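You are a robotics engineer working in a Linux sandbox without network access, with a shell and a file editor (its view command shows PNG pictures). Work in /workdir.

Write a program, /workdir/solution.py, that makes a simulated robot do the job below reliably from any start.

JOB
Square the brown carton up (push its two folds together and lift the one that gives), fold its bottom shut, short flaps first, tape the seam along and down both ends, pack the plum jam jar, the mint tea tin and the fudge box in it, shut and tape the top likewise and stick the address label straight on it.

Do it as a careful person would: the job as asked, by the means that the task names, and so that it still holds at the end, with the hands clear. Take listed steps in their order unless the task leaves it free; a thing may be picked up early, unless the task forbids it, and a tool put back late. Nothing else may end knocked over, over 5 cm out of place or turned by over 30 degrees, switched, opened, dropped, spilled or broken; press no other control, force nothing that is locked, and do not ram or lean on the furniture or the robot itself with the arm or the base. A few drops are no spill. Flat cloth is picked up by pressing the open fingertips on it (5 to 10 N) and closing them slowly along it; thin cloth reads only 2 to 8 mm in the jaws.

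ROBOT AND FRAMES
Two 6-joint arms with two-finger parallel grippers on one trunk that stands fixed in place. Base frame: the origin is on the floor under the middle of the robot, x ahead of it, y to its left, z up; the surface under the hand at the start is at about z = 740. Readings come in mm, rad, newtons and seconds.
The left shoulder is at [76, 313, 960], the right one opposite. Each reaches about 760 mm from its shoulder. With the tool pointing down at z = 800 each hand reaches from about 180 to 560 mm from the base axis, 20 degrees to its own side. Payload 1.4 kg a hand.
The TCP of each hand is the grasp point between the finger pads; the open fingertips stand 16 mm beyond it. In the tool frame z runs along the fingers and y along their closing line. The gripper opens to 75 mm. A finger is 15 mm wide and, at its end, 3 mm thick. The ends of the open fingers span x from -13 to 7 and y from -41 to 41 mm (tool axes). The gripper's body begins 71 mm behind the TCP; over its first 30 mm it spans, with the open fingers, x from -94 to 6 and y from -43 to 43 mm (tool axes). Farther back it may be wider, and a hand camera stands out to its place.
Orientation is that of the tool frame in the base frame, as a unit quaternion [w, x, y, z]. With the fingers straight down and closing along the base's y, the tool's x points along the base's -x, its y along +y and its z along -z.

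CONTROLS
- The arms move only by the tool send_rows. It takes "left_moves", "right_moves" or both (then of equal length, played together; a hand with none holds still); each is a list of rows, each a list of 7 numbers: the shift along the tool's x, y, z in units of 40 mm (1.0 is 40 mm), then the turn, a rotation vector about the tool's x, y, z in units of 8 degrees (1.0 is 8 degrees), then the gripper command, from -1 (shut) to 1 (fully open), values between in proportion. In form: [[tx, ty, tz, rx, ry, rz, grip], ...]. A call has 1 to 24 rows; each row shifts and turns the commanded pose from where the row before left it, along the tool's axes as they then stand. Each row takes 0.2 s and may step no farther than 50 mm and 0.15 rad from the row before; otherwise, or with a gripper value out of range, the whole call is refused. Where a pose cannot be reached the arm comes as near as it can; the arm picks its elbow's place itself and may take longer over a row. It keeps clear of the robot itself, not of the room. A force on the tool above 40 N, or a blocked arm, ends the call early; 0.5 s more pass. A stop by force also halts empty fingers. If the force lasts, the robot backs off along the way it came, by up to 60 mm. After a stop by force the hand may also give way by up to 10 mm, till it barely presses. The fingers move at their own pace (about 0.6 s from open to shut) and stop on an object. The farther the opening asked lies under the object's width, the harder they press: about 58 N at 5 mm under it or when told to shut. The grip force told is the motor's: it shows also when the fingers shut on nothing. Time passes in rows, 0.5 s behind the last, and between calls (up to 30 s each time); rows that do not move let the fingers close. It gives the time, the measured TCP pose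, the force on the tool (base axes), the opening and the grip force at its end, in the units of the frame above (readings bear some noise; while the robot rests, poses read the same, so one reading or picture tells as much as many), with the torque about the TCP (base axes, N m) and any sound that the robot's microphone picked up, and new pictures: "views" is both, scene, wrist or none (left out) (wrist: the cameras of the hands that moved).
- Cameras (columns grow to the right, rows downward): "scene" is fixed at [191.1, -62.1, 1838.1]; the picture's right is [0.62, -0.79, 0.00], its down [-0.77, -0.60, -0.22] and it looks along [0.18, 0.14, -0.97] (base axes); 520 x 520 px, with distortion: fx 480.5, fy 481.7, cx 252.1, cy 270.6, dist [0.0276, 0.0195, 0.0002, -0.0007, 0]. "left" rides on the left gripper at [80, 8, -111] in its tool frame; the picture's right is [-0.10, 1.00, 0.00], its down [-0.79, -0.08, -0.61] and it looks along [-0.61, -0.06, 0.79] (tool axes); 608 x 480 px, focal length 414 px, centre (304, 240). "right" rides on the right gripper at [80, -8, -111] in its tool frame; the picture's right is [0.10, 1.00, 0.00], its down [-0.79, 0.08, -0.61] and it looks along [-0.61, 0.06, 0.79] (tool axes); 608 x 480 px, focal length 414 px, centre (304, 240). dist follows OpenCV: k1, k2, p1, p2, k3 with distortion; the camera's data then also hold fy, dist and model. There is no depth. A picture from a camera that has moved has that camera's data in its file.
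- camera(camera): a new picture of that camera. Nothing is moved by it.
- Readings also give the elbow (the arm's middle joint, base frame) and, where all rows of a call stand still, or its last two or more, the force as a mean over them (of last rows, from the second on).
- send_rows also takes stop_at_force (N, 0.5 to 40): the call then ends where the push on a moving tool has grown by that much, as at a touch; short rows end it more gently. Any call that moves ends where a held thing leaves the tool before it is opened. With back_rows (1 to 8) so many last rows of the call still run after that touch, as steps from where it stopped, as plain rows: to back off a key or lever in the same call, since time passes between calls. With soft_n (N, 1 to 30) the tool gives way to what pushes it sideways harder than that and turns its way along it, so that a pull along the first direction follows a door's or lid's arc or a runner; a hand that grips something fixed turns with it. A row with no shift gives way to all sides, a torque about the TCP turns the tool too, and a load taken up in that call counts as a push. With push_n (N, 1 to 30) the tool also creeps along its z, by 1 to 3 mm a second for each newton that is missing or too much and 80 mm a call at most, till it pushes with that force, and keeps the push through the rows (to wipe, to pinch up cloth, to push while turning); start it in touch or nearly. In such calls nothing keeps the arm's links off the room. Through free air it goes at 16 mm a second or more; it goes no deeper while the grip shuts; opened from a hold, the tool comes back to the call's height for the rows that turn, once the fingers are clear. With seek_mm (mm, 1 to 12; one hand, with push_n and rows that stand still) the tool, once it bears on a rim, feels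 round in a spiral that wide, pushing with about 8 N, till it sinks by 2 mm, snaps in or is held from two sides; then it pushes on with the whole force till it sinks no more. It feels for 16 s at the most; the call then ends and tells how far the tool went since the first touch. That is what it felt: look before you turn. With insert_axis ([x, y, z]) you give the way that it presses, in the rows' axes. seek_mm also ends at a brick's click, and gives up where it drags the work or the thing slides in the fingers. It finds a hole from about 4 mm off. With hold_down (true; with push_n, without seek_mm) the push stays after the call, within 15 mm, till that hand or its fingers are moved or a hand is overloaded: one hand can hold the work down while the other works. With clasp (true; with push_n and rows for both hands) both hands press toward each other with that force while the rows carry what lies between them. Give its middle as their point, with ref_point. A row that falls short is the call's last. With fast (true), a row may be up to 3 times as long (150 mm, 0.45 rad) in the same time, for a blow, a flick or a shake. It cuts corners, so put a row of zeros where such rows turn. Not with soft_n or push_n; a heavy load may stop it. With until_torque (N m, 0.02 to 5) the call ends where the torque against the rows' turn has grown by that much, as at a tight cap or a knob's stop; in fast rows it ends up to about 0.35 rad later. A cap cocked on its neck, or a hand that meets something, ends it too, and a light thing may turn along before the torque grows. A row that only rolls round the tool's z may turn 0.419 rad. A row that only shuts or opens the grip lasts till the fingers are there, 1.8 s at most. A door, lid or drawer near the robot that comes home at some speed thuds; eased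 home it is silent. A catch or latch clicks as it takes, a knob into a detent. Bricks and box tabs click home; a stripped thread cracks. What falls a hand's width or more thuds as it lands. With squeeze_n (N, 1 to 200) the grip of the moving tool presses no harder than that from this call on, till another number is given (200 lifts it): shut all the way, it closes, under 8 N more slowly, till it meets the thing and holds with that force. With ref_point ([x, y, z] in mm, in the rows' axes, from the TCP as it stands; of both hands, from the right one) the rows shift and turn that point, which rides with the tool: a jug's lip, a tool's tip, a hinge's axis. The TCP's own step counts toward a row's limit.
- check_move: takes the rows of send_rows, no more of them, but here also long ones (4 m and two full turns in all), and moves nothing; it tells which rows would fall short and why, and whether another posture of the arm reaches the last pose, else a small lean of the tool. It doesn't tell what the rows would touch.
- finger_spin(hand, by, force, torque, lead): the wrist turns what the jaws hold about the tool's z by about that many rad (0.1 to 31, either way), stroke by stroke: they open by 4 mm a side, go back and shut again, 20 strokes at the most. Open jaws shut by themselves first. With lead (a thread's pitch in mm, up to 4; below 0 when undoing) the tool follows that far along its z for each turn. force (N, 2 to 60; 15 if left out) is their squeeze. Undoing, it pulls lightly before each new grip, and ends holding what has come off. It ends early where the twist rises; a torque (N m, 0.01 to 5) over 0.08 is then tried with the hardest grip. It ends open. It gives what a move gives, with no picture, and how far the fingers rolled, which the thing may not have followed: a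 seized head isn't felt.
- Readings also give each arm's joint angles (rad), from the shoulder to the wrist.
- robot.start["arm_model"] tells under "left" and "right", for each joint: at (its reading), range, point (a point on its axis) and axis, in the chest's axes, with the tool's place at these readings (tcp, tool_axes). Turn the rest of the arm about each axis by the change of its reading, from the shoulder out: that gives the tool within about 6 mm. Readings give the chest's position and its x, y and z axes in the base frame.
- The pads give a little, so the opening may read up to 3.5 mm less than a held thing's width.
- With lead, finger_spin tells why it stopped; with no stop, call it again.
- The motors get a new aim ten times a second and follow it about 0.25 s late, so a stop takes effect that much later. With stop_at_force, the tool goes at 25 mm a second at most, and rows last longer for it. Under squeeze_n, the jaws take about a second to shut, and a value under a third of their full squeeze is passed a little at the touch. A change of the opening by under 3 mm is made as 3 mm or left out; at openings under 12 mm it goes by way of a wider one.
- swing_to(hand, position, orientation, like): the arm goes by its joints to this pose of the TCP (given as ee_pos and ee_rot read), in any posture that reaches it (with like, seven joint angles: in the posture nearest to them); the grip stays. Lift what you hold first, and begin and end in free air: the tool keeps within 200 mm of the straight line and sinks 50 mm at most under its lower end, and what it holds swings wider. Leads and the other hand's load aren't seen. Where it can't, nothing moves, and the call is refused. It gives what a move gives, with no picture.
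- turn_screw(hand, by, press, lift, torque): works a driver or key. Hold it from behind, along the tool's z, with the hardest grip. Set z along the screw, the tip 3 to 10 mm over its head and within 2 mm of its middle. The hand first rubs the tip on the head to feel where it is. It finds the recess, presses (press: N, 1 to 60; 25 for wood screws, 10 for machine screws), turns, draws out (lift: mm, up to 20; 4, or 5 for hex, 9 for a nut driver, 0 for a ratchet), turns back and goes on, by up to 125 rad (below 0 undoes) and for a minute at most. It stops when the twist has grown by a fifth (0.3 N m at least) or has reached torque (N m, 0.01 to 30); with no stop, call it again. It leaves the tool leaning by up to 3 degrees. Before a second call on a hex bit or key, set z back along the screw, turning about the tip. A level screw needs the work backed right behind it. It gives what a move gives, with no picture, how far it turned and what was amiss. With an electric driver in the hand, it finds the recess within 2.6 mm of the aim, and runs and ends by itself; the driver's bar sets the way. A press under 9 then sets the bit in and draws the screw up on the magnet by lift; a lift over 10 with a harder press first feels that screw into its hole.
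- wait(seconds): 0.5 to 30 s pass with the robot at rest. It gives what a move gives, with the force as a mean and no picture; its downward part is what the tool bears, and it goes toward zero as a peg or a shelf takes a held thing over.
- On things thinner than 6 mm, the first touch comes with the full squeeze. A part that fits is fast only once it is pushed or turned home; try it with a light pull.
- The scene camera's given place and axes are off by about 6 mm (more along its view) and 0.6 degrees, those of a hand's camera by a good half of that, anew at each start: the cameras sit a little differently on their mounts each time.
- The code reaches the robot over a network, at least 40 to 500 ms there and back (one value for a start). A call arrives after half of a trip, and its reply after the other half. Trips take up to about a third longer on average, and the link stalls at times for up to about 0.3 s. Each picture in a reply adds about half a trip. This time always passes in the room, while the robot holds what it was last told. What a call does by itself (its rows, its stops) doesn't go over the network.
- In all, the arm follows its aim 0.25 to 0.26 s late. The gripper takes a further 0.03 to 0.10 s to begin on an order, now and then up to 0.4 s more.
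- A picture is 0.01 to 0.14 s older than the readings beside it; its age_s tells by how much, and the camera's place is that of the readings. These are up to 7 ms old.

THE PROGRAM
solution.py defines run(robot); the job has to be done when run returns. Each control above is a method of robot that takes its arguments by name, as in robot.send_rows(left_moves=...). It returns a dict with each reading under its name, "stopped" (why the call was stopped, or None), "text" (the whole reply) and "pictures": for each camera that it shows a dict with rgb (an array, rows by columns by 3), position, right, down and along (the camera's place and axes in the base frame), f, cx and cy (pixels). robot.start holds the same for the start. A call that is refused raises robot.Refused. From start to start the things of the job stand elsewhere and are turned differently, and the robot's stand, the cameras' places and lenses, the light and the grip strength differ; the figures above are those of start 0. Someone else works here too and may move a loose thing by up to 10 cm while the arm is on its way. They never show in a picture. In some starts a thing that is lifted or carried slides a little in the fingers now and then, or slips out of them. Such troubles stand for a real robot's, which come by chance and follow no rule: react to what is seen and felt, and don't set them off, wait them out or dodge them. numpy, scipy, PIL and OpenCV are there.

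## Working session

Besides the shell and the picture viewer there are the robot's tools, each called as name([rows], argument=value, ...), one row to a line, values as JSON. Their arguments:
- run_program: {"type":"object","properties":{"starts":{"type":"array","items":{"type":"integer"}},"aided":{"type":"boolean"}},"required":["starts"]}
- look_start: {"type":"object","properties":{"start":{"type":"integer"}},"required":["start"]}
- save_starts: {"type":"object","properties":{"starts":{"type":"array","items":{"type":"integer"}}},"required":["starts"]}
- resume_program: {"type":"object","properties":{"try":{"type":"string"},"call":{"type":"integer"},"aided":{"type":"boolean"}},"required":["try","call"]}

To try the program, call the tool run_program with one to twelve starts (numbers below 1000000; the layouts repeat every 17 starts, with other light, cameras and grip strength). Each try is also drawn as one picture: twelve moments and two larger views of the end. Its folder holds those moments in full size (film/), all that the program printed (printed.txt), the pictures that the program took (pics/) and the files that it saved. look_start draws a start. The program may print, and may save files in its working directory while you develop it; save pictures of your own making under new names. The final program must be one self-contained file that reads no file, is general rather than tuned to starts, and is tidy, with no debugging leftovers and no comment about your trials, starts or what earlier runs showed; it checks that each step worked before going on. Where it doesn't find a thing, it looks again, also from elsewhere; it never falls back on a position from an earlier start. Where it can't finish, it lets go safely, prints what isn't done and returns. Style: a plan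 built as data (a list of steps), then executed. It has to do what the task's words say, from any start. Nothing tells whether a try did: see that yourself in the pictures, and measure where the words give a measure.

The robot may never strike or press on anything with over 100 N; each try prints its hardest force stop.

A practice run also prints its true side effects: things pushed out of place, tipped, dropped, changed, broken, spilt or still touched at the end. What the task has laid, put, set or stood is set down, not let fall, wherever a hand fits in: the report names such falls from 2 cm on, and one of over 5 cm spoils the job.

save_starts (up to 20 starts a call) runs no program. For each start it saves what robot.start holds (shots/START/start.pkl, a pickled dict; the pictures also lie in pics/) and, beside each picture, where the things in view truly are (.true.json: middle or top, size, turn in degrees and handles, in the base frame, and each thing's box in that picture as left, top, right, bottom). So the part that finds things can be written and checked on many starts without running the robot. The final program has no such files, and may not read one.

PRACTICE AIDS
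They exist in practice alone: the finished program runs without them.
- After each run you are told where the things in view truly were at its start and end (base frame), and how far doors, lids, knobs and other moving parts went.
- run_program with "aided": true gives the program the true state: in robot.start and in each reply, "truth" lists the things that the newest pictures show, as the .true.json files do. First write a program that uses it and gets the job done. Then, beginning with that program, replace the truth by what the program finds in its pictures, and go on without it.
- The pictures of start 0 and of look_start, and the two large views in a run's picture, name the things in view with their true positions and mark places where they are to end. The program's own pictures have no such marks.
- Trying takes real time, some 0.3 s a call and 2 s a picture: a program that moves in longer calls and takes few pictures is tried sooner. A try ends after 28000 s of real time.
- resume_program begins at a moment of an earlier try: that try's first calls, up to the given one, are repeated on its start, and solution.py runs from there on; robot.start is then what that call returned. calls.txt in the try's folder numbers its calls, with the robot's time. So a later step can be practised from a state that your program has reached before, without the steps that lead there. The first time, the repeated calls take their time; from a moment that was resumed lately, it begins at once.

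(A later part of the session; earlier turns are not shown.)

run_program(starts=[204,205,208,209,211,212,213,216,218,219], aided=true)

```text
start 204: the program ran to its end; ended at 403 s after 176 calls; force stops 0; side effects: none; picture: runs/105_start204/film.png
truly, at the start (base frame, mm): brown carton middle [376.0, 7.0, 742.0], turned -97.0 degrees; plum jam jar middle [562.0, 210.0, 778.0], turned 177.0 degrees; brown carton inside top [332.0, 12.0, 818.0], turned -97.0 degrees; mint tea tin middle [457.0, 216.0, 779.0], turned 177.0 degrees; fudge box middle [512.0, 298.0, 764.0], turned 179.0 degrees; address label middle [516.0, -343.0, 815.0], turned -106.0 degrees; brown carton back bottom flap middle [269.0, -131.0, 751.0], turned to 0.0 degrees (shut 90.0, open 0.0); brown carton back wall middle [357.0, -142.0, 751.0], turned to 178.0 degrees (shut 90.0, open 0.0); brown carton front bottom flap middle [288.0, 18.0, 742.0], turned to 0.0 degrees (shut 90.0, open 0.0); brown carton left bottom flap middle [296.0, 52.0, 748.0], turned to 0.0 degrees (shut 90.0, open 0.0); brown carton left wall middle [381.0, 41.0, 748.0], turned to 2.0 degrees (shut 90.0, open 0.0); brown carton back top flap middle [445.0, -153.0, 751.0], turned to 0.0 degrees (shut 90.0, open 0.0); brown carton front top flap middle [464.0, -5.0, 742.0], turned to 0.0 degrees (shut 90.0, open 0.0); brown carton left top flap middle [465.0, 31.0, 748.0], turned to 0.0 degrees (shut 90.0, open 0.0)
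truly, at the end (base frame, mm): brown carton middle [457.0, 18.0, 742.0], turned -112.0 degrees; plum jam jar middle [562.0, 210.0, 778.0], turned 177.0 degrees; brown carton inside top [416.0, 35.0, 818.0], turned -112.0 degrees; mint tea tin middle [457.0, 216.0, 779.0], turned 177.0 degrees; fudge box middle [512.0, 298.0, 764.0], turned 179.0 degrees; address label middle [516.0, -343.0, 815.0], turned -106.0 degrees; brown carton left bottom flap middle [405.0, 116.0, 808.0], turned to -0.1 degrees (shut 90.0, open 0.0); brown carton right wall middle [402.0, -123.0, 806.0], turned to 57.6 degrees (shut 90.0, open 0.0); brown carton right bottom flap middle [323.0, -92.0, 806.0], turned to -0.5 degrees (shut 90.0, open 0.0); brown carton back wall middle [428.0, -56.0, 872.0], turned to 122.4 degrees (shut 90.0, open 0.0); brown carton back bottom flap middle [345.0, -24.0, 871.0], turned to 1.5 degrees (shut 90.0, open 0.0); brown carton right top flap middle [481.0, -154.0, 806.0], turned to 0.3 degrees (shut 90.0, open 0.0); brown carton back top flap middle [511.0, -89.0, 872.0], turned to 0.0 degrees (shut 90.0, open 0.0); label feeder middle [541.0, -350.0, 777.0], turned -106.0 degrees; blue tape gun middle [422.0, -552.0, 769.0], turned -15.0 degrees; gift tray middle [509.0, 253.0, 746.0], turned 177.0 degrees
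truly, parts that move: brown carton back bottom flap turns from 90 (shut) to 0 (open) degrees: 0 at the start, 0 to 4.1 on the way, 1.5 at the end; brown carton back wall turns from 90 (shut) to 0 (open) degrees: 178 at the start, 68.8 to 178 on the way, 122.4 at the end; brown carton front bottom flap turns from 90 (shut) to 0 (open) degrees: 0 at the start, 0 to 0.8 on the way, 0.1 at the end; brown carton left bottom flap turns from 90 (shut) to 0 (open) degrees: 0 at the start, -0.2 to 0.4 on the way, -0.1 at the end; brown carton left wall turns from 90 (shut) to 0 (open) degrees: 2 at the start, 2 to 111.2 on the way, 57.6 at the end; brown carton back top flap turns from 90 (shut) to 0 (open) degrees: 0 at the start, 0 to 0.1 on the way, 0 at the end; brown carton front top flap turns from 90 (shut) to 0 (open) degrees: 0 at the start, 0 to 1.2 on the way, 1.2 at the end; brown carton left top flap turns from 90 (shut) to 0 (open) degrees: 0 at the start, -0.1 to 1.3 on the way, 1.3 at the end

start 205: the program ran to its end; ended at 1713 s after 745 calls; force stops 0; side effects: none; picture: runs/105_start205/film.png
truly, at the start (base frame, mm): brown carton middle [375.0, 33.0, 742.0], turned -79.0 degrees; plum jam jar middle [619.0, 331.0, 778.0], turned -176.0 degrees; brown carton inside top [331.0, 24.0, 818.0], turned -79.0 degrees; mint tea tin middle [515.0, 325.0, 779.0], turned -176.0 degrees; fudge box middle [559.0, 413.0, 764.0], turned -174.0 degrees; address label middle [470.0, -307.0, 815.0], turned -81.0 degrees; blue tape gun middle [428.0, -498.0, 769.0], turned 15.0 degrees; label feeder middle [495.0, -303.0, 777.0], turned -81.0 degrees; brown carton right bottom flap middle [327.0, -165.0, 744.0], turned to -0.0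 degrees (shut 90.0, open 0.0); brown carton back bottom flap middle [317.0, -131.0, 751.0], turned to 0.0 degrees (shut 90.0, open 0.0); brown carton right wall middle [411.0, -149.0, 744.0], turned to 2.0 degrees (shut 90.0, open 0.0); brown carton back wall middle [404.0, -114.0, 751.0], turned to 178.0 degrees (shut 90.0, open 0.0); brown carton right top flap middle [494.0, -132.0, 744.0], turned to -0.0 degrees (shut 90.0, open 0.0); brown carton back top flap middle [491.0, -97.0, 751.0], turned to 0.0 degrees (shut 90.0, open 0.0)
truly, at the end (base frame, mm): brown carton middle [482.0, 149.0, 792.0], turned -19.0 degrees; address label middle [460.0, 48.0, 845.0], turned -109.0 degrees; brown carton left top flap middle [389.0, 101.0, 839.0], turned to 90.0 degrees (shut 90.0, open 0.0); brown carton back top flap middle [447.0, 39.0, 843.0], turned to 90.2 degrees (shut 90.0, open 0.0); brown carton front top flap middle [470.0, 113.0, 843.0], turned to 90.3 degrees (shut 90.0, open 0.0); brown carton left wall middle [353.0, 112.0, 792.0], turned to 88.8 degrees (shut 90.0, open 0.0); brown carton back wall middle [435.0, 3.0, 792.0], turned to 91.1 degrees (shut 90.0, open 0.0); brown carton right top flap middle [528.0, 51.0, 839.0], turned to 89.9 degrees (shut 90.0, open 0.0); brown carton left bottom flap middle [389.0, 101.0, 745.0], turned to 89.7 degrees (shut 90.0, open 0.0); brown carton back bottom flap middle [447.0, 39.0, 742.0], turned to 90.0 degrees (shut 90.0, open 0.0); brown carton right wall middle [564.0, 40.0, 792.0], turned to 88.8 degrees (shut 90.0, open 0.0); label feeder middle [495.0, -303.0, 777.0], turned -81.0 degrees; gift tray middle [562.0, 368.0, 746.0], turned -176.0 degrees
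truly, parts that move: brown carton right bottom flap turns from 90 (shut) to 0 (open) degrees: -0 at the start, -0 to 164.1 on the way, 89.7 at the end; brown carton back bottom flap turns from 90 (shut) to 0 (open) degrees: 0 at the start, -11 to 90.3 on the way, 90 at the end; brown carton right wall turns from 90 (shut) to 0 (open) degrees: 2 at the start, 2 to 135 on the way, 88.8 at the end; brown carton back wall turns from 90 (shut) to 0 (open) degrees: 178 at the start, 45 to 178 on the way, 91.1 at the end; brown carton right top flap turns from 90 (shut) to 0 (open) degrees: -0 at the start, -0 to 107.9 on the way, 89.9 at the end; brown carton back top flap turns from 90 (shut) to 0 (open) degrees: 0 at the start, -2.4 to 90.3 on the way, 90.2 at the end; brown carton left top flap turns from 90 (shut) to 0 (open) degrees: 0 at the start, 0 to 160.3 on the way, 90 at the end; brown carton left wall turns from 90 (shut) to 0 (open) degrees: 2 at the start, 2 to 135 on the way, 88.8 at the end

start 208: the program ran to its end; ended at 1659 s after 730 calls; force stops 0; side effects: none; picture: runs/105_start208/film.png
truly, at the start (base frame, mm): brown carton middle [400.0, 92.0, 742.0], turned -92.0 degrees; plum jam jar middle [444.0, 467.0, 778.0], turned -49.0 degrees; brown carton inside top [356.0, 94.0, 818.0], turned -92.0 degrees; mint tea tin middle [513.0, 389.0, 779.0], turned -49.0 degrees; fudge box middle [416.0, 370.0, 764.0], turned -47.0 degrees; address label middle [465.0, -257.0, 815.0], turned -78.0 degrees; blue tape gun middle [351.0, -447.0, 769.0], turned -2.0 degrees; label feeder middle [490.0, -251.0, 777.0], turned -78.0 degrees; brown carton right bottom flap middle [308.0, -90.0, 744.0], turned to -0.0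 degrees (shut 90.0, open 0.0); brown carton right wall middle [393.0, -93.0, 744.0], turned to 2.0 degrees (shut 90.0, open 0.0); brown carton back bottom flap middle [306.0, -54.0, 751.0], turned to 0.0 degrees (shut 90.0, open 0.0); gift tray middle [450.0, 400.0, 746.0], turned -49.0 degrees; brown carton back wall middle [395.0, -58.0, 751.0], turned to 178.0 degrees (shut 90.0, open 0.0); brown carton right top flap middle [478.0, -96.0, 744.0], turned to -0.0 degrees (shut 90.0, open 0.0); brown carton back top flap middle [483.0, -61.0, 751.0], turned to 0.0 degrees (shut 90.0, open 0.0)
truly, at the end (base frame, mm): brown carton middle [464.0, 143.0, 792.0], turned -16.0 degrees; address label middle [437.0, 45.0, 845.0], turned -106.0 degrees; brown carton left top flap middle [374.0, 90.0, 839.0], turned to 90.0 degrees (shut 90.0, open 0.0); brown carton back top flap middle [435.0, 32.0, 843.0], turned to 90.3 degrees (shut 90.0, open 0.0); brown carton front top flap middle [454.0, 107.0, 843.0], turned to 90.3 degrees (shut 90.0, open 0.0); brown carton left wall middle [337.0, 100.0, 792.0], turned to 88.9 degrees (shut 90.0, open 0.0); brown carton back wall middle [424.0, -5.0, 792.0], turned to 91.1 degrees (shut 90.0, open 0.0); brown carton right top flap middle [515.0, 48.0, 839.0], turned to 89.9 degrees (shut 90.0, open 0.0); brown carton back bottom flap middle [435.0, 32.0, 742.0], turned to 90.0 degrees (shut 90.0, open 0.0); label feeder middle [490.0, -251.0, 777.0], turned -78.0 degrees; brown carton right wall middle [552.0, 38.0, 792.0], turned to 88.9 degrees (shut 90.0, open 0.0); gift tray middle [450.0, 400.0, 746.0], turned -49.0 degrees; blue tape gun middle [350.0, -461.0, 769.0], turned -4.0 degrees
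truly, parts that move: brown carton right bottom flap turns from 90 (shut) to 0 (open) degrees: -0 at the start, -0.7 to 163.7 on the way, 89.7 at the end; brown carton right wall turns from 90 (shut) to 0 (open) degrees: 2 at the start, 2 to 135 on the way, 88.9 at the end; brown carton back bottom flap turns from 90 (shut) to 0 (open) degrees: 0 at the start, -11.3 to 90.3 on the way, 90 at the end; brown carton back wall turns from 90 (shut) to 0 (open) degrees: 178 at the start, 45 to 178 on the way, 91.1 at the end; brown carton right top flap turns from 90 (shut) to 0 (open) degrees: -0 at the start, -0 to 105.1 on the way, 89.9 at the end; brown carton back top flap turns from 90 (shut) to 0 (open) degrees: 0 at the start, -4.1 to 90.3 on the way, 90.3 at the end; brown carton left wall turns from 90 (shut) to 0 (open) degrees: 2 at the start, 2 to 135 on the way, 88.9 at the end; brown carton left bottom flap turns from 90 (shut) to 0 (open) degrees: 0 at the start, 0 to 101 on the way, 89.7 at the end

start 209: the program ran to its end; ended at 1513 s after 730 calls; force stops 0; side effects: none; picture: runs/105_start209/film.png
truly, at the start (base frame, mm): brown carton middle [455.0, 100.0, 742.0], turned -90.0 degrees; plum jam jar middle [629.0, 470.0, 778.0], turned -42.0 degrees; brown carton inside top [410.0, 100.0, 818.0], turned -90.0 degrees; mint tea tin middle [707.0, 399.0, 779.0], turned -42.0 degrees; fudge box middle [613.0, 370.0, 764.0], turned -40.0 degrees; address label middle [524.0, -255.0, 815.0], turned -90.0 degrees; brown carton back bottom flap middle [366.0, -50.0, 751.0], turned to 0.0 degrees (shut 90.0, open 0.0); brown carton front bottom flap middle [366.0, 100.0, 742.0], turned to 0.0 degrees (shut 90.0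, open 0.0); brown carton back wall middle [455.0, -50.0, 751.0], turned to 178.0 degrees (shut 90.0, open 0.0); brown carton left bottom flap middle [370.0, 135.0, 748.0], turned to 0.0 degrees (shut 90.0, open 0.0); brown carton left wall middle [455.0, 135.0, 748.0], turned to 2.0 degrees (shut 90.0, open 0.0); brown carton back top flap middle [544.0, -50.0, 751.0], turned to 0.0 degrees (shut 90.0, open 0.0); brown carton front top flap middle [544.0, 100.0, 742.0], turned to 0.0 degrees (shut 90.0, open 0.0); brown carton left top flap middle [540.0, 135.0, 748.0], turned to 0.0 degrees (shut 90.0, open 0.0); label feeder middle [550.0, -255.0, 777.0], turned -90.0 degrees
truly, at the end (base frame, mm): brown carton middle [488.0, 113.0, 792.0], turned -15.0 degrees; address label middle [464.0, 16.0, 845.0], turned -105.0 degrees; brown carton left top flap middle [398.0, 59.0, 839.0], turned to 90.0 degrees (shut 90.0, open 0.0); brown carton back top flap middle [460.0, 1.0, 843.0], turned to 90.2 degrees (shut 90.0, open 0.0); brown carton front top flap middle [478.0, 77.0, 843.0], turned to 90.3 degrees (shut 90.0, open 0.0); brown carton left wall middle [361.0, 68.0, 792.0], turned to 88.9 degrees (shut 90.0, open 0.0); brown carton back wall middle [450.0, -36.0, 792.0], turned to 91.1 degrees (shut 90.0, open 0.0); brown carton right top flap middle [540.0, 19.0, 839.0], turned to 89.9 degrees (shut 90.0, open 0.0); brown carton left bottom flap middle [398.0, 59.0, 745.0], turned to 89.7 degrees (shut 90.0, open 0.0); brown carton right wall middle [577.0, 9.0, 792.0], turned to 88.9 degrees (shut 90.0, open 0.0); label feeder middle [550.0, -255.0, 777.0], turned -90.0 degrees; blue tape gun middle [498.0, -410.0, 769.0], turned 0.0 degrees
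truly, parts that move: brown carton back bottom flap turns from 90 (shut) to 0 (open) degrees: 0 at the start, -9.9 to 90.3 on the way, 90 at the end; brown carton front bottom flap turns from 90 (shut) to 0 (open) degrees: 0 at the start, -2.3 to 90.3 on the way, 90 at the end; brown carton back wall turns from 90 (shut) to 0 (open) degrees: 178 at the start, 45 to 178 on the way, 91.1 at the end; brown carton left bottom flap turns from 90 (shut) to 0 (open) degrees: 0 at the start, 0 to 105.4 on the way, 89.7 at the end; brown carton left wall turns from 90 (shut) to 0 (open) degrees: 2 at the start, 2 to 135 on the way, 88.9 at the end; brown carton back top flap turns from 90 (shut) to 0 (open) degrees: 0 at the start, -2.1 to 90.3 on the way, 90.2 at the end; brown carton front top flap turns from 90 (shut) to 0 (open) degrees: 0 at the start, -0.9 to 90.3 on the way, 90.3 at the end; brown carton left top flap turns from 90 (shut) to 0 (open) degrees: 0 at the start, 0 to 159.9 on the way, 90 at the end

start 211: the program ran to its end; ended at 1682 s after 749 calls; force stops 0; side effects: none; picture: runs/105_start211/film.png
truly, at the start (base frame, mm): brown carton middle [521.0, 78.0, 742.0], turned -70.0 degrees; plum jam jar middle [443.0, 323.0, 778.0], turned 57.0 degrees; brown carton inside top [480.0, 63.0, 818.0], turned -70.0 degrees; mint tea tin middle [499.0, 412.0, 779.0], turned 57.0 degrees; fudge box middle [544.0, 324.0, 764.0], turned 59.0 degrees; address label middle [559.0, -257.0, 815.0], turned -98.0 degrees; brown carton front bottom flap middle [438.0, 47.0, 742.0], turned to 0.0 degrees (shut 90.0, open 0.0); brown carton left bottom flap middle [430.0, 82.0, 748.0], turned to 0.0 degrees (shut 90.0, open 0.0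); brown carton back bottom flap middle [490.0, -93.0, 751.0], turned to 0.0 degrees (shut 90.0, open 0.0); brown carton right bottom flap middle [506.0, -125.0, 744.0], turned to -0.0 degrees (shut 90.0, open 0.0); brown carton left wall middle [509.0, 111.0, 748.0], turned to 2.0 degrees (shut 90.0, open 0.0); brown carton back wall middle [574.0, -62.0, 751.0], turned to 178.0 degrees (shut 90.0, open 0.0); gift tray middle [506.0, 348.0, 746.0], turned 57.0 degrees; label feeder middle [585.0, -260.0, 777.0], turned -98.0 degrees; brown carton left top flap middle [589.0, 141.0, 748.0], turned to 0.0 degrees (shut 90.0, open 0.0); brown carton front top flap middle [605.0, 109.0, 742.0], turned to 0.0 degrees (shut 90.0, open 0.0)
truly, at the end (base frame, mm): brown carton middle [497.0, 122.0, 792.0], turned -19.0 degrees; address label middle [469.0, 20.0, 845.0], turned -109.0 degrees; brown carton left top flap middle [405.0, 73.0, 839.0], turned to 90.0 degrees (shut 90.0, open 0.0); brown carton back top flap middle [464.0, 11.0, 843.0], turned to 90.3 degrees (shut 90.0, open 0.0); brown carton left wall middle [368.0, 84.0, 792.0], turned to 88.3 degrees (shut 90.0, open 0.0); brown carton front top flap middle [485.0, 86.0, 843.0], turned to 90.3 degrees (shut 90.0, open 0.0); brown carton back wall middle [452.0, -25.0, 792.0], turned to 91.7 degrees (shut 90.0, open 0.0); brown carton right top flap middle [544.0, 24.0, 839.0], turned to 89.9 degrees (shut 90.0, open 0.0); brown carton left bottom flap middle [405.0, 73.0, 745.0], turned to 89.7 degrees (shut 90.0, open 0.0); brown carton back bottom flap middle [464.0, 11.0, 742.0], turned to 90.0 degrees (shut 90.0, open 0.0); brown carton right wall middle [580.0, 13.0, 792.0], turned to 88.3 degrees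 (shut 90.0, open 0.0); gift tray middle [506.0, 348.0, 746.0], turned 57.0 degrees; label feeder middle [585.0, -260.0, 777.0], turned -98.0 degrees
truly, parts that move: brown carton front bottom flap turns from 90 (shut) to 0 (open) degrees: 0 at the start, 0 to 90.3 on the way, 90 at the end; brown carton left bottom flap turns from 90 (shut) to 0 (open) degrees: 0 at the start, 0 to 106.8 on the way, 89.7 at the end; brown carton back bottom flap turns from 90 (shut) to 0 (open) degrees: 0 at the start, -9.9 to 90.3 on the way, 90 at the end; brown carton right bottom flap turns from 90 (shut) to 0 (open) degrees: -0 at the start, -0.7 to 163.4 on the way, 89.7 at the end; brown carton left wall turns from 90 (shut) to 0 (open) degrees: 2 at the start, 2 to 135 on the way, 88.3 at the end; brown carton back wall turns from 90 (shut) to 0 (open) degrees: 178 at the start, 45 to 178 on the way, 91.7 at the end; brown carton left top flap turns from 90 (shut) to 0 (open) degrees: 0 at the start, 0 to 162.8 on the way, 90 at the end; brown carton front top flap turns from 90 (shut) to 0 (open) degrees: 0 at the start, -1.3 to 90.3 on the way, 90.3 at the end

start 212: the program ran to its end; ended at 1515 s after 691 calls; force stops 0; side effects: none; picture: runs/105_start212/film.png
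truly, at the start (base frame, mm): brown carton middle [382.0, 91.0, 742.0], turned -75.0 degrees; plum jam jar middle [616.0, 450.0, 778.0], turned -108.0 degrees; brown carton inside top [339.0, 79.0, 818.0], turned -75.0 degrees; mint tea tin middle [583.0, 350.0, 779.0], turned -108.0 degrees; fudge box middle [518.0, 424.0, 764.0], turned -106.0 degrees; address label middle [537.0, -268.0, 815.0], turned -85.0 degrees; brown carton back bottom flap middle [336.0, -77.0, 751.0], turned to 0.0 degrees (shut 90.0, open 0.0); brown carton front bottom flap middle [296.0, 67.0, 742.0], turned to 0.0 degrees (shut 90.0, open 0.0); brown carton left bottom flap middle [290.0, 102.0, 748.0], turned to 0.0 degrees (shut 90.0, open 0.0); brown carton back wall middle [421.0, -54.0, 751.0], turned to 178.0 degrees (shut 90.0, open 0.0); brown carton left wall middle [372.0, 125.0, 748.0], turned to 2.0 degrees (shut 90.0, open 0.0); brown carton left top flap middle [454.0, 147.0, 748.0], turned to 0.0 degrees (shut 90.0, open 0.0); brown carton back top flap middle [507.0, -30.0, 751.0], turned to 0.0 degrees (shut 90.0, open 0.0); brown carton front top flap middle [467.0, 114.0, 742.0], turned to 0.0 degrees (shut 90.0, open 0.0); gift tray middle [561.0, 410.0, 746.0], turned -108.0 degrees; label feeder middle [563.0, -266.0, 777.0], turned -85.0 degrees
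truly, at the end (base frame, mm): brown carton middle [474.0, 127.0, 792.0], turned -19.0 degrees; brown carton inside top [449.0, 54.0, 748.0], turned -19.0 degrees; mint tea tin middle [517.0, -5.0, 782.0], turned -150.0 degrees; fudge box middle [455.0, 53.0, 767.0], turned 162.0 degrees; address label middle [537.0, -268.0, 815.0], turned -85.0 degrees; blue tape gun middle [426.0, -433.0, 769.0], turned -5.0 degrees; brown carton left top flap middle [382.0, 78.0, 840.0], turned to 88.7 degrees (shut 90.0, open 0.0); brown carton front top flap middle [464.0, 98.0, 866.0], turned to 53.2 degrees (shut 90.0, open 0.0); brown carton left wall middle [346.0, 90.0, 792.0], turned to 87.7 degrees (shut 90.0, open 0.0); label feeder middle [563.0, -266.0, 777.0], turned -85.0 degrees; brown carton back top flap middle [438.0, 6.0, 869.0], turned to 46.6 degrees (shut 90.0, open 0.0); gift tray middle [561.0, 410.0, 746.0], turned -108.0 degrees
truly, parts that move: brown carton back bottom flap turns from 90 (shut) to 0 (open) degrees: 0 at the start, -10 to 90.3 on the way, 90 at the end; brown carton front bottom flap turns from 90 (shut) to 0 (open) degrees: 0 at the start, 0 to 90.3 on the way, 90 at the end; brown carton left bottom flap turns from 90 (shut) to 0 (open) degrees: 0 at the start, 0 to 109.4 on the way, 89.7 at the end; brown carton back wall turns from 90 (shut) to 0 (open) degrees: 178 at the start, 45 to 178 on the way, 92.3 at the end; brown carton left wall turns from 90 (shut) to 0 (open) degrees: 2 at the start, 2 to 135 on the way, 87.7 at the end; brown carton left top flap turns from 90 (shut) to 0 (open) degrees: 0 at the start, 0 to 161.6 on the way, 88.7 at the end; brown carton back top flap turns from 90 (shut) to 0 (open) degrees: 0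 at the start, -2.6 to 90.3 on the way, 46.6 at the end; brown carton front top flap turns from 90 (shut) to 0 (open) degrees: 0 at the start, -3.4 to 90.3 on the way, 53.2 at the end

start 213: the program ran to its end; ended at 904 s after 391 calls; force stops 0; side effects: none; picture: runs/105_start213/film.png
truly, at the start (base frame, mm): brown carton middle [355.0, 100.0, 742.0], turned -90.0 degrees; plum jam jar middle [471.0, 364.0, 778.0], turned 102.0 degrees; brown carton inside top [310.0, 100.0, 818.0], turned -90.0 degrees; mint tea tin middle [450.0, 467.0, 779.0], turned 102.0 degrees; fudge box middle [543.0, 435.0, 764.0], turned 104.0 degrees; address label middle [424.0, -255.0, 815.0], turned -90.0 degrees; brown carton back bottom flap middle [266.0, -50.0, 751.0], turned to 0.0 degrees (shut 90.0, open 0.0); brown carton back wall middle [355.0, -50.0, 751.0], turned to 178.0 degrees (shut 90.0, open 0.0); brown carton front bottom flap middle [266.0, 100.0, 742.0], turned to 0.0 degrees (shut 90.0, open 0.0); brown carton left bottom flap middle [270.0, 135.0, 748.0], turned to 0.0 degrees (shut 90.0, open 0.0); brown carton left wall middle [355.0, 135.0, 748.0], turned to 2.0 degrees (shut 90.0, open 0.0); brown carton back top flap middle [444.0, -50.0, 751.0], turned to 0.0 degrees (shut 90.0, open 0.0); gift tray middle [499.0, 426.0, 746.0], turned 102.0 degrees; brown carton front top flap middle [444.0, 100.0, 742.0], turned to 0.0 degrees (shut 90.0, open 0.0); brown carton left top flap middle [440.0, 135.0, 748.0], turned to 0.0 degrees (shut 90.0, open 0.0); label feeder middle [450.0, -255.0, 777.0], turned -90.0 degrees
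truly, at the end (base frame, mm): brown carton middle [520.0, 94.0, 792.0], turned -3.0 degrees; plum jam jar middle [471.0, 364.0, 778.0], turned 102.0 degrees; brown carton inside top [517.0, 17.0, 748.0], turned -3.0 degrees; mint tea tin middle [450.0, 467.0, 779.0], turned 102.0 degrees; fudge box middle [543.0, 435.0, 764.0], turned 104.0 degrees; address label middle [424.0, -255.0, 815.0], turned -90.0 degrees; blue tape gun middle [391.0, -406.0, 769.0], turned 0.0 degrees; label feeder middle [450.0, -255.0, 777.0], turned -90.0 degrees; brown carton front top flap middle [520.0, 93.0, 881.0], turned to 0.5 degrees (shut 90.0, open 0.0); brown carton left top flap middle [409.0, 22.0, 877.0], turned to 1.2 degrees (shut 90.0, open 0.0); gift tray middle [499.0, 426.0, 746.0], turned 102.0 degrees; brown carton back top flap middle [519.0, -59.0, 881.0], turned to 0.8 degrees (shut 90.0, open 0.0)
truly, parts that move: brown carton back bottom flap turns from 90 (shut) to 0 (open) degrees: 0 at the start, -10.8 to 90.3 on the way, 90.2 at the end; brown carton back wall turns from 90 (shut) to 0 (open) degrees: 178 at the start, 45 to 178 on the way, 92.5 at the end; brown carton front bottom flap turns from 90 (shut) to 0 (open) degrees: 0 at the start, 0 to 90.3 on the way, 90.3 at the end; brown carton left bottom flap turns from 90 (shut) to 0 (open) degrees: 0 at the start, 0 to 106.8 on the way, 90 at the end; brown carton left wall turns from 90 (shut) to 0 (open) degrees: 2 at the start, 2 to 135 on the way, 87.5 at the end; brown carton back top flap turns from 90 (shut) to 0 (open) degrees: 0 at the start, -1.7 to 5.5 on the way, 0.8 at the end; brown carton front top flap turns from 90 (shut) to 0 (open) degrees: 0 at the start, -2.7 to 3.9 on the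 way, 0.5 at the end; brown carton left top flap turns from 90 (shut) to 0 (open) degrees: 0 at the start, 0 to 3.3 on the way, 1.2 at the end

start 216: the program ran to its end; ended at 1578 s after 718 calls; force stops 0; side effects: none; picture: runs/105_start216/film.png
truly, at the start (base frame, mm): brown carton middle [477.0, 86.0, 742.0], turned -82.0 degrees; plum jam jar middle [600.0, 461.0, 778.0], turned -44.0 degrees; brown carton inside top [433.0, 80.0, 818.0], turned -82.0 degrees; mint tea tin middle [676.0, 388.0, 779.0], turned -44.0 degrees; fudge box middle [581.0, 362.0, 764.0], turned -42.0 degrees; address label middle [524.0, -250.0, 815.0], turned -97.0 degrees; brown carton back bottom flap middle [409.0, -75.0, 751.0], turned to 0.0 degrees (shut 90.0, open 0.0); brown carton front bottom flap middle [389.0, 74.0, 742.0], turned to 0.0 degrees (shut 90.0, open 0.0); brown carton left bottom flap middle [388.0, 109.0, 748.0], turned to 0.0 degrees (shut 90.0, open 0.0); brown carton back wall middle [497.0, -63.0, 751.0], turned to 178.0 degrees (shut 90.0, open 0.0); brown carton left wall middle [472.0, 121.0, 748.0], turned to 2.0 degrees (shut 90.0, open 0.0); brown carton back top flap middle [585.0, -51.0, 751.0], turned to 0.0 degrees (shut 90.0, open 0.0); brown carton front top flap middle [565.0, 98.0, 742.0], turned to 0.0 degrees (shut 90.0, open 0.0); brown carton left top flap middle [557.0, 132.0, 748.0], turned to 0.0 degrees (shut 90.0, open 0.0); label feeder middle [550.0, -254.0, 777.0], turned -97.0 degrees
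truly, at the end (base frame, mm): brown carton middle [494.0, 148.0, 792.0], turned -17.0 degrees; address label middle [466.0, 47.0, 845.0], turned -108.0 degrees; brown carton left top flap middle [401.0, 97.0, 839.0], turned to 90.0 degrees (shut 90.0, open 0.0); brown carton back top flap middle [459.0, 38.0, 843.0], turned to 90.3 degrees (shut 90.0, open 0.0); brown carton left wall middle [364.0, 108.0, 792.0], turned to 90.0 degrees (shut 90.0, open 0.0); brown carton front top flap middle [483.0, 112.0, 843.0], turned to 90.3 degrees (shut 90.0, open 0.0); brown carton back wall middle [448.0, 1.0, 792.0], turned to 90.0 degrees (shut 90.0, open 0.0); brown carton right top flap middle [541.0, 53.0, 839.0], turned to 89.9 degrees (shut 90.0, open 0.0); brown carton left bottom flap middle [401.0, 97.0, 745.0], turned to 89.7 degrees (shut 90.0, open 0.0); brown carton right wall middle [578.0, 41.0, 792.0], turned to 90.0 degrees (shut 90.0, open 0.0); label feeder middle [550.0, -254.0, 777.0], turned -97.0 degrees; gift tray middle [612.0, 394.0, 746.0], turned -44.0 degrees; blue tape gun middle [496.0, -418.0, 769.0], turned 1.0 degrees
truly, parts that move: brown carton back bottom flap turns from 90 (shut) to 0 (open) degrees: 0 at the start, -10.9 to 90.3 on the way, 90 at the end; brown carton front bottom flap turns from 90 (shut) to 0 (open) degrees: 0 at the start, 0 to 90.3 on the way, 90 at the end; brown carton left bottom flap turns from 90 (shut) to 0 (open) degrees: 0 at the start, 0 to 109.2 on the way, 89.7 at the end; brown carton back wall turns from 90 (shut) to 0 (open) degrees: 178 at the start, 45 to 178 on the way, 90 at the end; brown carton left wall turns from 90 (shut) to 0 (open) degrees: 2 at the start, 2 to 135 on the way, 90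 at the end; brown carton back top flap turns from 90 (shut) to 0 (open) degrees: 0 at the start, -7.8 to 90.3 on the way, 90.3 at the end; brown carton front top flap turns from 90 (shut) to 0 (open) degrees: 0 at the start, 0 to 90.3 on the way, 90.3 at the end; brown carton left top flap turns from 90 (shut) to 0 (open) degrees: 0 at the start, 0 to 162.8 on the way, 90 at the end

start 218: the program ran to its end; ended at 3122 s after 1360 calls; force stops 0; side effects: none; picture: runs/105_start218/film.png
truly, at the start (base frame, mm): brown carton middle [319.0, 164.0, 742.0], turned -99.0 degrees; plum jam jar middle [442.0, 366.0, 778.0], turned 87.0 degrees; brown carton inside top [275.0, 171.0, 818.0], turned -99.0 degrees; mint tea tin middle [449.0, 470.0, 779.0], turned 87.0 degrees; fudge box middle [531.0, 415.0, 764.0], turned 89.0 degrees; address label middle [461.0, -262.0, 815.0], turned -76.0 degrees; brown carton back wall middle [295.0, 16.0, 751.0], turned to 178.0 degrees (shut 90.0, open 0.0); brown carton back bottom flap middle [207.0, 30.0, 751.0], turned to 0.0 degrees (shut 90.0, open 0.0); brown carton back top flap middle [383.0, 2.0, 751.0], turned to 0.0 degrees (shut 90.0, open 0.0); brown carton front bottom flap middle [231.0, 178.0, 742.0], turned to 0.0 degrees (shut 90.0, open 0.0); gift tray middle [486.0, 418.0, 746.0], turned 87.0 degrees; brown carton left wall middle [324.0, 199.0, 748.0], turned to 2.0 degrees (shut 90.0, open 0.0); brown carton left bottom flap middle [240.0, 212.0, 748.0], turned to 0.0 degrees (shut 90.0, open 0.0); brown carton front top flap middle [406.0, 150.0, 742.0], turned to 0.0 degrees (shut 90.0, open 0.0); brown carton left top flap middle [408.0, 185.0, 748.0], turned to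 0.0 degrees (shut 90.0, open 0.0); label feeder middle [486.0, -255.0, 777.0], turned -76.0 degrees
truly, at the end (base frame, mm): brown carton middle [487.0, 78.0, 792.0], turned -22.0 degrees; address label middle [451.0, -17.0, 845.0], turned -112.0 degrees; brown carton left top flap middle [392.0, 34.0, 839.0], turned to 89.9 degrees (shut 90.0, open 0.0); brown carton back top flap middle [447.0, -30.0, 843.0], turned to 90.2 degrees (shut 90.0, open 0.0); brown carton front top flap middle [473.0, 43.0, 843.0], turned to 90.3 degrees (shut 90.0, open 0.0); brown carton left wall middle [356.0, 48.0, 792.0], turned to 88.8 degrees (shut 90.0, open 0.0); brown carton back wall middle [433.0, -66.0, 792.0], turned to 91.2 degrees (shut 90.0, open 0.0); brown carton right top flap middle [528.0, -22.0, 839.0], turned to 89.9 degrees (shut 90.0, open 0.0); label feeder middle [486.0, -255.0, 777.0], turned -76.0 degrees; brown carton back bottom flap middle [447.0, -30.0, 742.0], turned to 90.0 degrees (shut 90.0, open 0.0); brown carton right wall middle [564.0, -35.0, 792.0], turned to 88.8 degrees (shut 90.0, open 0.0); blue tape gun middle [373.0, -455.0, 769.0], turned -12.0 degrees; gift tray middle [486.0, 418.0, 746.0], turned 87.0 degrees; carton leaflet middle [711.0, -7.0, 873.0], turned -84.0 degrees
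truly, parts that move: brown carton back wall turns from 90 (shut) to 0 (open) degrees: 178 at the start, 45 to 178 on the way, 91.2 at the end; brown carton back bottom flap turns from 90 (shut) to 0 (open) degrees: 0 at the start, -16.6 to 90.3 on the way, 90 at the end; brown carton back top flap turns from 90 (shut) to 0 (open) degrees: 0 at the start, -8.9 to 90.3 on the way, 90.2 at the end; brown carton front bottom flap turns from 90 (shut) to 0 (open) degrees: 0 at the start, -0.2 to 90.3 on the way, 90 at the end; brown carton left wall turns from 90 (shut) to 0 (open) degrees: 2 at the start, 2 to 135 on the way, 88.8 at the end; brown carton left bottom flap turns from 90 (shut) to 0 (open) degrees: 0 at the start, 0 to 104.5 on the way, 89.7 at the end; brown carton front top flap turns from 90 (shut) to 0 (open) degrees: 0 at the start, -0.5 to 90.3 on the way, 90.3 at the end; brown carton left top flap turns from 90 (shut) to 0 (open) degrees: 0 at the start, -0.8 to 159.5 on the way, 89.9 at the end

start 219: the program ran to its end; ended at 389 s after 180 calls; force stops 0; side effects: none; picture: runs/105_start219/film.png
truly, at the start (base frame, mm): brown carton middle [354.0, 110.0, 742.0], turned -110.0 degrees; plum jam jar middle [383.0, 449.0, 778.0], turned -59.0 degrees; brown carton inside top [312.0, 126.0, 818.0], turned -110.0 degrees; mint tea tin middle [438.0, 359.0, 779.0], turned -59.0 degrees; fudge box middle [339.0, 357.0, 764.0], turned -57.0 degrees; address label middle [405.0, -262.0, 815.0], turned -97.0 degrees; blue tape gun middle [313.0, -430.0, 769.0], turned -8.0 degrees; label feeder middle [431.0, -265.0, 777.0], turned -97.0 degrees; gift tray middle [377.0, 381.0, 746.0], turned -59.0 degrees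; brown carton left bottom flap middle [286.0, 172.0, 748.0], turned to 0.0 degrees (shut 90.0, open 0.0); brown carton left wall middle [366.0, 143.0, 748.0], turned to 2.0 degrees (shut 90.0, open 0.0); brown carton front bottom flap middle [270.0, 141.0, 742.0], turned to 0.0 degrees (shut 90.0, open 0.0); brown carton right top flap middle [371.0, -93.0, 744.0], turned to -0.0 degrees (shut 90.0, open 0.0); brown carton left top flap middle [446.0, 114.0, 748.0], turned to 0.0 degrees (shut 90.0, open 0.0); brown carton right wall middle [291.0, -64.0, 744.0], turned to 2.0 degrees (shut 90.0, open 0.0); brown carton back top flap middle [386.0, -61.0, 751.0], turned to 0.0 degrees (shut 90.0, open 0.0)
truly, at the end (base frame, mm): plum jam jar middle [383.0, 449.0, 778.0], turned -59.0 degrees; brown carton inside top [397.0, 98.0, 818.0], turned -111.0 degrees; mint tea tin middle [438.0, 359.0, 779.0], turned -59.0 degrees; fudge box middle [339.0, 357.0, 764.0], turned -57.0 degrees; address label middle [405.0, -262.0, 815.0], turned -97.0 degrees; blue tape gun middle [313.0, -430.0, 769.0], turned -8.0 degrees; gift tray middle [377.0, 381.0, 746.0], turned -59.0 degrees; label feeder middle [431.0, -265.0, 777.0], turned -97.0 degrees; brown carton left bottom flap middle [372.0, 146.0, 748.0], turned to 0.0 degrees (shut 90.0, open 0.0); brown carton front bottom flap middle [356.0, 114.0, 742.0], turned to 0.0 degrees (shut 90.0, open 0.0); brown carton right wall middle [373.0, -91.0, 744.0], turned to 2.0 degrees (shut 90.0, open 0.0); brown carton left wall middle [451.0, 115.0, 748.0], turned to 2.0 degrees (shut 90.0, open 0.0)
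truly, parts that move: brown carton left bottom flap turns from 90 (shut) to 0 (open) degrees: 0 at the start, 0 to 0 on the way, 0 at the end; brown carton left wall turns from 90 (shut) to 0 (open) degrees: 2 at the start, 2 to 2 on the way, 2 at the end; brown carton front bottom flap turns from 90 (shut) to 0 (open) degrees: 0 at the start, 0 to 0 on the way, 0 at the end; brown carton right top flap turns from 90 (shut) to 0 (open) degrees: -0 at the start, -0 to -0 on the way, -0 at the end; brown carton left top flap turns from 90 (shut) to 0 (open) degrees: 0 at the start, 0 to 0 on the way, 0 at the end; brown carton right wall turns from 90 (shut) to 0 (open) degrees: 2 at the start, 2 to 2 on the way, 2 at the end; brown carton back top flap turns from 90 (shut) to 0 (open) degrees: 0 at the start, 0 to 0 on the way, 0 at the end; brown carton front top flap turns from 90 (shut) to 0 (open) degrees: 0 at the start, 0 to 0 on the way, 0 at the end
```

```bash
cd /workdir; tools/t 105
```

```text
## 204 (L0) LEFT OFF set the carton square no room or reach for the hands
5: no room or reach for the hands
## 205 (L1) DONE
4: the left arm cannot reach
13: NOTE 327 heard: snap
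18: NOTE 413 left hand out of reach, approached as far as the arm can: row 1 (row 1: the arm can'
20: NOTE 489 left hand out of reach, approached as far as the arm can: row 1 (row 1: the arm can'
24: the right arm cannot reach
27: NOTE 667 heard: snap, rip, snap
## 208 (L4) DONE
13: NOTE 282 right hand out of reach, approached as far as the arm can: row 1 (row 1: the arm can
13: NOTE 335 heard: snap
27: NOTE 653 heard: snap
28: NOTE 669 right hand out of reach, approached as far as the arm can: row 1 (row 1: the arm can
## 209 (L5) DONE
13: NOTE 316 heard: snap
27: NOTE 652 heard: snap
## 211 (L7) DONE
13: NOTE 344 heard: snap
27: NOTE 671 heard: snap, rip, snap, rip, snap, rip, snap
## 212 (L8) LEFT OFF stick the label on no room or reach for the hands
13: NOTE 328 heard: snap
27: STOP 610 6 (right hand): the held thing left the tool; the commanded pose is now the measure
27: the gun slipped out of the fingers
30: no room or reach for the hands
## 213 (L9) LEFT OFF turn the carton on its end I cannot see how the work stands
13: NOTE 325 heard: snap
15: the carton does not stand as it should
## 216 (L12) DONE
13: NOTE 325 heard: snap
27: NOTE 641 heard: snap
28: NOTE 657 right hand out of reach, approached as far as the arm can: row 1 (row 1: the arm can
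## 218 (L14) DONE
13: the gun slipped out of the fingers
13: NOTE 447 heard: snap
13: the strip did not run in one piece
13: NOTE 503 heard: snap, rip, rip
13: NOTE 518 heard: snap
13: the strip did not run in one piece
13: NOTE 575 heard: snap, rip, rip
13: NOTE 590 heard: snap
13: the strip did not run in one piece
13: NOTE 660 heard: rip, snap
18: no room or reach for the left hand
19: the plum jam jar met something on its way into the carton
20: STOP 912 4 (left hand): the held thing left the tool; the commanded pose is now the measured
20: the mint tea tin slipped out of the fingers
27: NOTE 1144 heard: snap
27: the strip did not run in one piece
27: NOTE 1215 heard: snap
27: the strip did not run in one piece
27: NOTE 1283 heard: snap
## 219 (L15) LEFT OFF lift the fold that gives the arm fell short of its way
3: NOTE 86 right hand out of reach, approached as far as the arm can: row 23 (row 23: the arm wo
3: the arm fell short of its way
3: NOTE 100 right hand out of reach, approached as far as the arm can: row 3 (row 3: the arm wou
3: the arm fell short of its way
3: NOTE 114 right hand out of reach, approached as far as the arm can: row 2 (row 2: the arm wou
3: the arm fell short of its way
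3: NOTE 127 right hand out of reach, approached as far as the arm can: row 23 (row 23: the arm w
3: the arm fell short of its way
3: NOTE 141 right hand out of reach, approached as far as the arm can: row 2 (row 2: the arm wou
3: the arm fell short of its way
3: NOTE 154 right hand out of reach, approached as far as the arm can: row 21 (row 21: the arm w
3: the arm fell short of its way
3: NOTE 167 right hand out of reach, approached as far as the arm can: row 20 (row 20: the arm w
3: the arm fell short of its way
```

```bash
cd /workdir && sed -n '/^-- 2 /,$p' runs/105_start204/out.txt | grep -v "^==" | head -20 | cut -c1-150; echo; sed -n '/^-- 2 /,$p' runs/105_start219/out.txt | grep -v "^==" | head -9 | cut -c1-200; grep -n "loosen" runs/105_start219/trace.txt | head -8 | cut -c1-160; echo; sed -n '/^-- 27 /,$p' runs/105_start212/out.txt | grep -v "^==" | head -14 | cut -c1-150; echo;  sed -n '/^-- 14 /,$p' runs/105_start213/out.txt | grep -v "^==" | cut -c1-150;  grep "clamp" runs/105_start213/trace.txt | tail -7 | cut -c1-160
```

```text
-- 2 draw the flat carton within reach
     71 [401 -85 746] y-90 sh2 [0 0 0 0]
-- 3 lift the fold that gives
     felt 5.7 4.7
     97 [411 -71 746] y-90 sh2 [0 0 0 0]
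-- 3 lift the fold that gives
     felt 5.8 4.5
     123 [422 -55 746] y-90 sh2 [0 0 0 0]
-- 3 lift the fold that gives
     felt 5.1 4.1
     149 [430 -52 763] y-90 sh15 [0 0 0 0]
-- 4 push the folds together
     felt 3.9
     174 [441 -17 807] y-90 sh58 [0 0 0 0]
-- 5 set the carton square
trouble as I set the carton square: no room or reach for the hands
-- 5 set the carton square
trouble as I set the carton square: no room or reach for the hands
-- 5 set the carton square
trouble as I set the carton square: no room or reach for the hands

-- 2 draw the flat carton within reach
     71 [409 13 746] y-90 sh2 [0 0 0 0]
-- 2 draw the flat carton within reach
     84 [411 13 746] y-90 sh2 [0 0 0 0]
-- 3 lift the fold that gives
  NOTE 86 right hand out of reach, approached as far as the arm can: row 23 (row 23: the arm would meet the robot's body; short by 3.0 mm and 0.017 rad)
trouble as I lift the fold that gives: the arm fell short of its way
     97 [411 13 746] y-90 sh2 [0 0 0 0]
-- 3 lift the fold that gives

-- 27 tape the top
  STOP 610 stopped in row 6 (right hand): the held thing left the tool; the commanded pose is now the measured one
trouble as I tape the top: the gun slipped out of the fingers
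     620 [449 54 794] y-19 sh93 [47 89 54 91]
-- 28 lay the tape gun down
-- 29 put the tape gun back
     638 see_near gun True [ 347.3 -495.3   35.9] err [4.3 6.7 0.9]
     640 see_near gun True [ 348.9 -494.3   35.8] err [5.9 7.7 0.8]
-- 30 stick the label on
trouble as I stick the label on: no room or reach for the hands
-- 30 stick the label on
trouble as I stick the label on: no room or reach for the hands
-- 30 stick the label on
trouble as I stick the label on: no room or reach for the hands

-- 14 lay the tape gun down
-- 15 turn the carton on its end
trouble as I look at the work: the carton does not stand as it should
trouble as I look at the work: the carton does not stand as it should
GAVE UP I cannot see how the work stands
     380 see_near gun True [ 253.  -488.6   29.9] err [ 2.   4.4 -0.1]
LEFT OFF turn the carton on its end I cannot see how the work stands
348 clamp_and_carry:1566 t825 l [457. 128.6 844.6] F[ 1. -1.7 -0.8] w50 r [405.8 -77.6 841.9] F[ 0.1 -0.2 -0.5] w0
349 clamp_and_carry:1566 t826 l [455.6 117. 845.1] F[-0.4 0.5 -0.2] w50 r [408.5 -69.4 843.3] F[ 0.1 0. -0.2] w0
350 clamp_and_carry:1566 t827 l [454.2 111.4 843.2] F[ 0.9 -1.1 -0. ] w50 r [409.4 -62.2 843.4] F[0.2 0.2 0.1] w0
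351 clamp_and_carry:1570 t829 l [447.1 98.4 845.1] F[-0.9 -4.7 -0.1] w50 r [409.5 -53.6 845.7] F[1. 5.1 0.2] w0
352 clamp_and_carry:1571 t835 l [465.9 93.9 885.1] F[-0.9 -5. -3. ] w50 r [457.1 -58.3 881. ] F[-0.4 7. -2.9] w0
353 clamp_and_carry:1571 t836 l [463.7 96.2 865.2] F[-1.1 -5.8 -3.8] w50 r [457.7 -56.5 866.5] F[-0.2 6.3 -4. ] w0
354 clamp_and_carry:1572 t838 l [460.3 135.1 850. ] F[-1.2 1.1 0.7] w50 r [452.3 -95.9 850.1] F[-0.2 -0.2 0. ] w0
```

```bash
cd /workdir && cat src/tape.py; sed -n '/^def standing_states/,$p;' src/watch.py | head -5; grep -n "^def \|^class " src/watch.py
```

```text
# ---------------------------------------------------------------- taping

# The roller's way: along the seam, over it, the handle's slope, and the push along the seam and upward.
# It goes round the corners through the air, where under pressure the soft arm would throw it off;
# the strip breaks if more than 30 mm round a corner are left out.
LEAD_IN = np.array([(-181, -44, 78, 0, 0), (-163, -44, 78, 0, 0)])
UP_FIRST_END = np.array([(-151, -44, 78, 0, 0), (-136, -44, 78, 0, 0), (-128, -43, 78, 6.7, 0), (-128, -14, 78, 6.7, 0.7),
                         (-136, -10, 78, 0.3, 0.5)])
ONTO_TOP = np.array([(-138, 15, 78, 0, 0.5), (-108, 15, 78, 0.7, 0.3), (-106, 11, 78, 1, 0), (-104, 11, 78, 1.2, -6.2),
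                     (-64, 11, 78, 1, -6.2)])
ALONG_TOP = np.array([(5, 11, 60, 0.8, -6), (70, 12, 42, 0.8, -6)])
OFF_TOP = np.array([(86, 12, 34, 0.8, -5), (107, 12, 34, 0.6, -3), (108, 14, 34, 0.5, 0), (135, 16, 34, 0.5, 0),
                    (135, -11, 34, 0, -0.7), (122, -11, 34, 0, -0.7)])
DOWN_LAST_END = np.array([(122, -13, 34, -5.6, -1.2), (122, -46, 34, -5.6, -1.8)])
PRESSED_ROLLER, LEAVING_LEVEL = 10.0, -14.0
CUT = np.array([(122, -49, 46, -5.6, -1.5), (122, -51, 60, -5.6, -1.5), (125, -51, 60, 0, -0.5), (145, -48, 60, 0, 0)])


def seam_of(carton):
    """The frame on the shut flaps whose x runs along the seam, the way the tape is drawn: towards the robot."""
    T = carton.T @ pose((HALF_DEPTH[0] + BOARD) * Z)
    return T if T[:2, 0] @ (T[:2, 3] - arm_base("right")[:2] * (1, 0.5)) < 0 else T @ turned(rz(180))


def gun_way(job, seam, keys):
    """The right hand's poses for a stretch of the roller's way, and the aims that give its push."""
    poses = gun_at(seam, *keys.T[:3]) @ inv(job.gun_in_hand)
    pushes = keys[:, 3:] @ seam[:3, (0, 2)].T
    return poses, loaded("right", poses, pushes, apply(job.gun_in_hand, ROLLER))


def gun_bulk(job, seam, *stretches):
    poses = np.vstack(gun_way(job, seam, np.vstack(stretches)))
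    return body("right", ik("right", poses), 22, placed(job.gun_in_hand, GUN_BALLS)).reshape(-1, 4)


def plan_hold_shut(job, carton):
    """The left hand's way down onto both long flaps, a fingertip on each."""
    seam = seam_of(carton)
    along, lean, tilt, side = grid(range(30, 81, 10), range(-40, 61, 10), (-8, 0, 8), (0, 180))
    R = seam[:3, :3] @ rx(tilt) @ ry(lean) @ rz(side) @ FINGERS_DOWN
    gap_middle = np.mean([apply(inv(seam) @ F, FLAP * Z)[1] for F in carton.frames()[[4, 6]]]) * seam[:3, 1]
    paths = shifted(touch_at(apply(seam, along[:, None] * X), Z, R)[:, None], np.outer((110, 62, 0), Z) + np.outer((1, 1, 0), gap_middle))
    cost = abs(tilt) / 16 + np.maximum(give("left", paths[:, 2], Z) - 4, 0) / 3 + along / 150
    return job.best("left", paths, 66, cost, want=25, other=gun_bulk(job, seam, UP_FIRST_END[:3:2], ONTO_TOP[::4]), but=("carton",),
                    push=np.outer((0, 0, 1), -3 * seam[:3, 0] - 13 * Z))


def plan_steadying(job, carton):
    """The left hand's way down onto the taped top, behind the gun."""
    seam = seam_of(carton)
    along, n = grid(range(-80, 21, 20), np.flatnonzero(LEAN <= 60))
    R = ATTITUDES[n.astype(int)]
    paths = shifted(touch_at(apply(seam, along[:, None] * X), Z, R)[:, None], np.outer((45, 0), Z))
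    cost = np.maximum(give("left", paths[:, 1], Z) - 5, 0) / 2 + along / 300 + 0.3
    return job.best("left", paths, 0, cost, want=25, also=[folded(carton, {0: 90, 2: 90}).shapes()] * 2, but=("carton",),
                    other=gun_bulk(job, seam, ALONG_TOP[1:], OFF_TOP[3:4], DOWN_LAST_END[1:], CUT[1:2]), push=np.outer((0, 1), 1.5 * seam[:3, 0] - 13 * Z))


def plan_gun_run(job, carton):
    if margin(ik("right", gun_way(job, seam_of(carton), LEAD_IN)[0])).min() < 0:
        raise Failed("the far end is out of the gun's reach")
    poses, aims = gun_way(job, seam_of(carton), np.vstack([UP_FIRST_END, ONTO_TOP, ALONG_TOP, OFF_TOP, DOWN_LAST_END, CUT]))
    job.best("right", poses[None], 22, want=25, but=("arm", "carton", "gun"), load=placed(job.gun_in_hand, GUN_BALLS))
    job.best("right", aims[None], 22, but=("arm", *job.things), want=1e-3, load=NOTHING)


def plan_taping(job, carton):
    plan_gun_run(job, carton)
    return plan_hold_shut(job, carton), plan_steadying(job, carton)


def tape_seam(job):
    """Run the gun up one end, along the seam and down the other end, while the left hand holds the carton."""
    seam, job.strip_laid = seam_of(job.carton), False
    far, near = gun_way(job, seam, LEAD_IN)[0]
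    job.travel("right", far)
    job.ease(right=near)
    job.arms["right"].weigh()
    see_gun_in_hand(job)
    hold, steady = plan_taping(job, job.carton)

    def roll(keys, higher=0.0):
        job.sounds = []
        job.move(step=7, turn=4, hold=1, right=gun_way(job, shifted(seam, higher * Z), keys)[1])
        return job.sounds[:]

    def roller():
        return apply(inv(seam) @ job.arms["right"].pose @ job.gun_in_hand, ROLLER)

    def brace(T, push):
        job.move(step=6, left=loaded("left", T, push * seam[:3, 0] - 13 * Z))

    job.travel("left", hold[0], 72)
    job.ease(left=hold[1])
    job.move(step=7, hold=1, opening=30, ramp=True, left=loaded("left", hold[2], -2 * seam[:3, 0] - 12 * Z))
    job.ease(right=gun_way(job, seam, UP_FIRST_END)[0][0])
    held = job.arms["left"].pose
    brace(held, -3)
    sounds = [roll(UP_FIRST_END[:-1])]
    if "rip" not in sounds[0]:
        roll(UP_FIRST_END[-3::-1])
        job.move(step=10, left=[held, hold[0]])
        raise Failed("the tape does not take")
    sounds[0] += roll(UP_FIRST_END[-2:], np.clip(LEAVING_LEVEL - roller()[2], 0, 15))
    brace(held, 0)
    sounds.append(roll(ONTO_TOP))
    job.move(step=10, left=shifted(held, 50 * Z))
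    job.expect(folded(job.carton, dict.fromkeys(range(4), 90)))
    job.park("left")
    sounds.append(roll(ALONG_TOP))
    higher = np.clip(roller()[2] - PRESSED_ROLLER, -8, 8)
    job.travel("left", steady[0], 0)
    job.move(step=8, left=steady[1])
    brace(steady[1], 1.5)
    sounds.append(roll(np.vstack([OFF_TOP, DOWN_LAST_END[:1]]), higher))
    sounds.append(roll(DOWN_LAST_END[1:], higher))
    roll(CUT, higher)
    job.move(step=10, left=[loaded("left", steady[1], -3 * Z), steady[0]])
    if any("snap" in heard for heard in sounds) or not all("rip" in sounds[k] for k in (0, 2, 4)):
        raise Failed("the strip did not run in one piece")
    job.strip_laid = True
9:def brownness(view):
17:class CartonFit:
102:def see_carton(job):
128:def tape_shows(job):
137:def see_tape(job):
150:def look_at_held(job, hand, point, yaws):
160:def fit_held(job, views, frames, spread, edges, solid):
167:def gun_edges(eyes):
173:def gun_solids(G):
178:def see_gun_in_hand(job):
195:def see_goods_in_hand(job, hand, goods):
```

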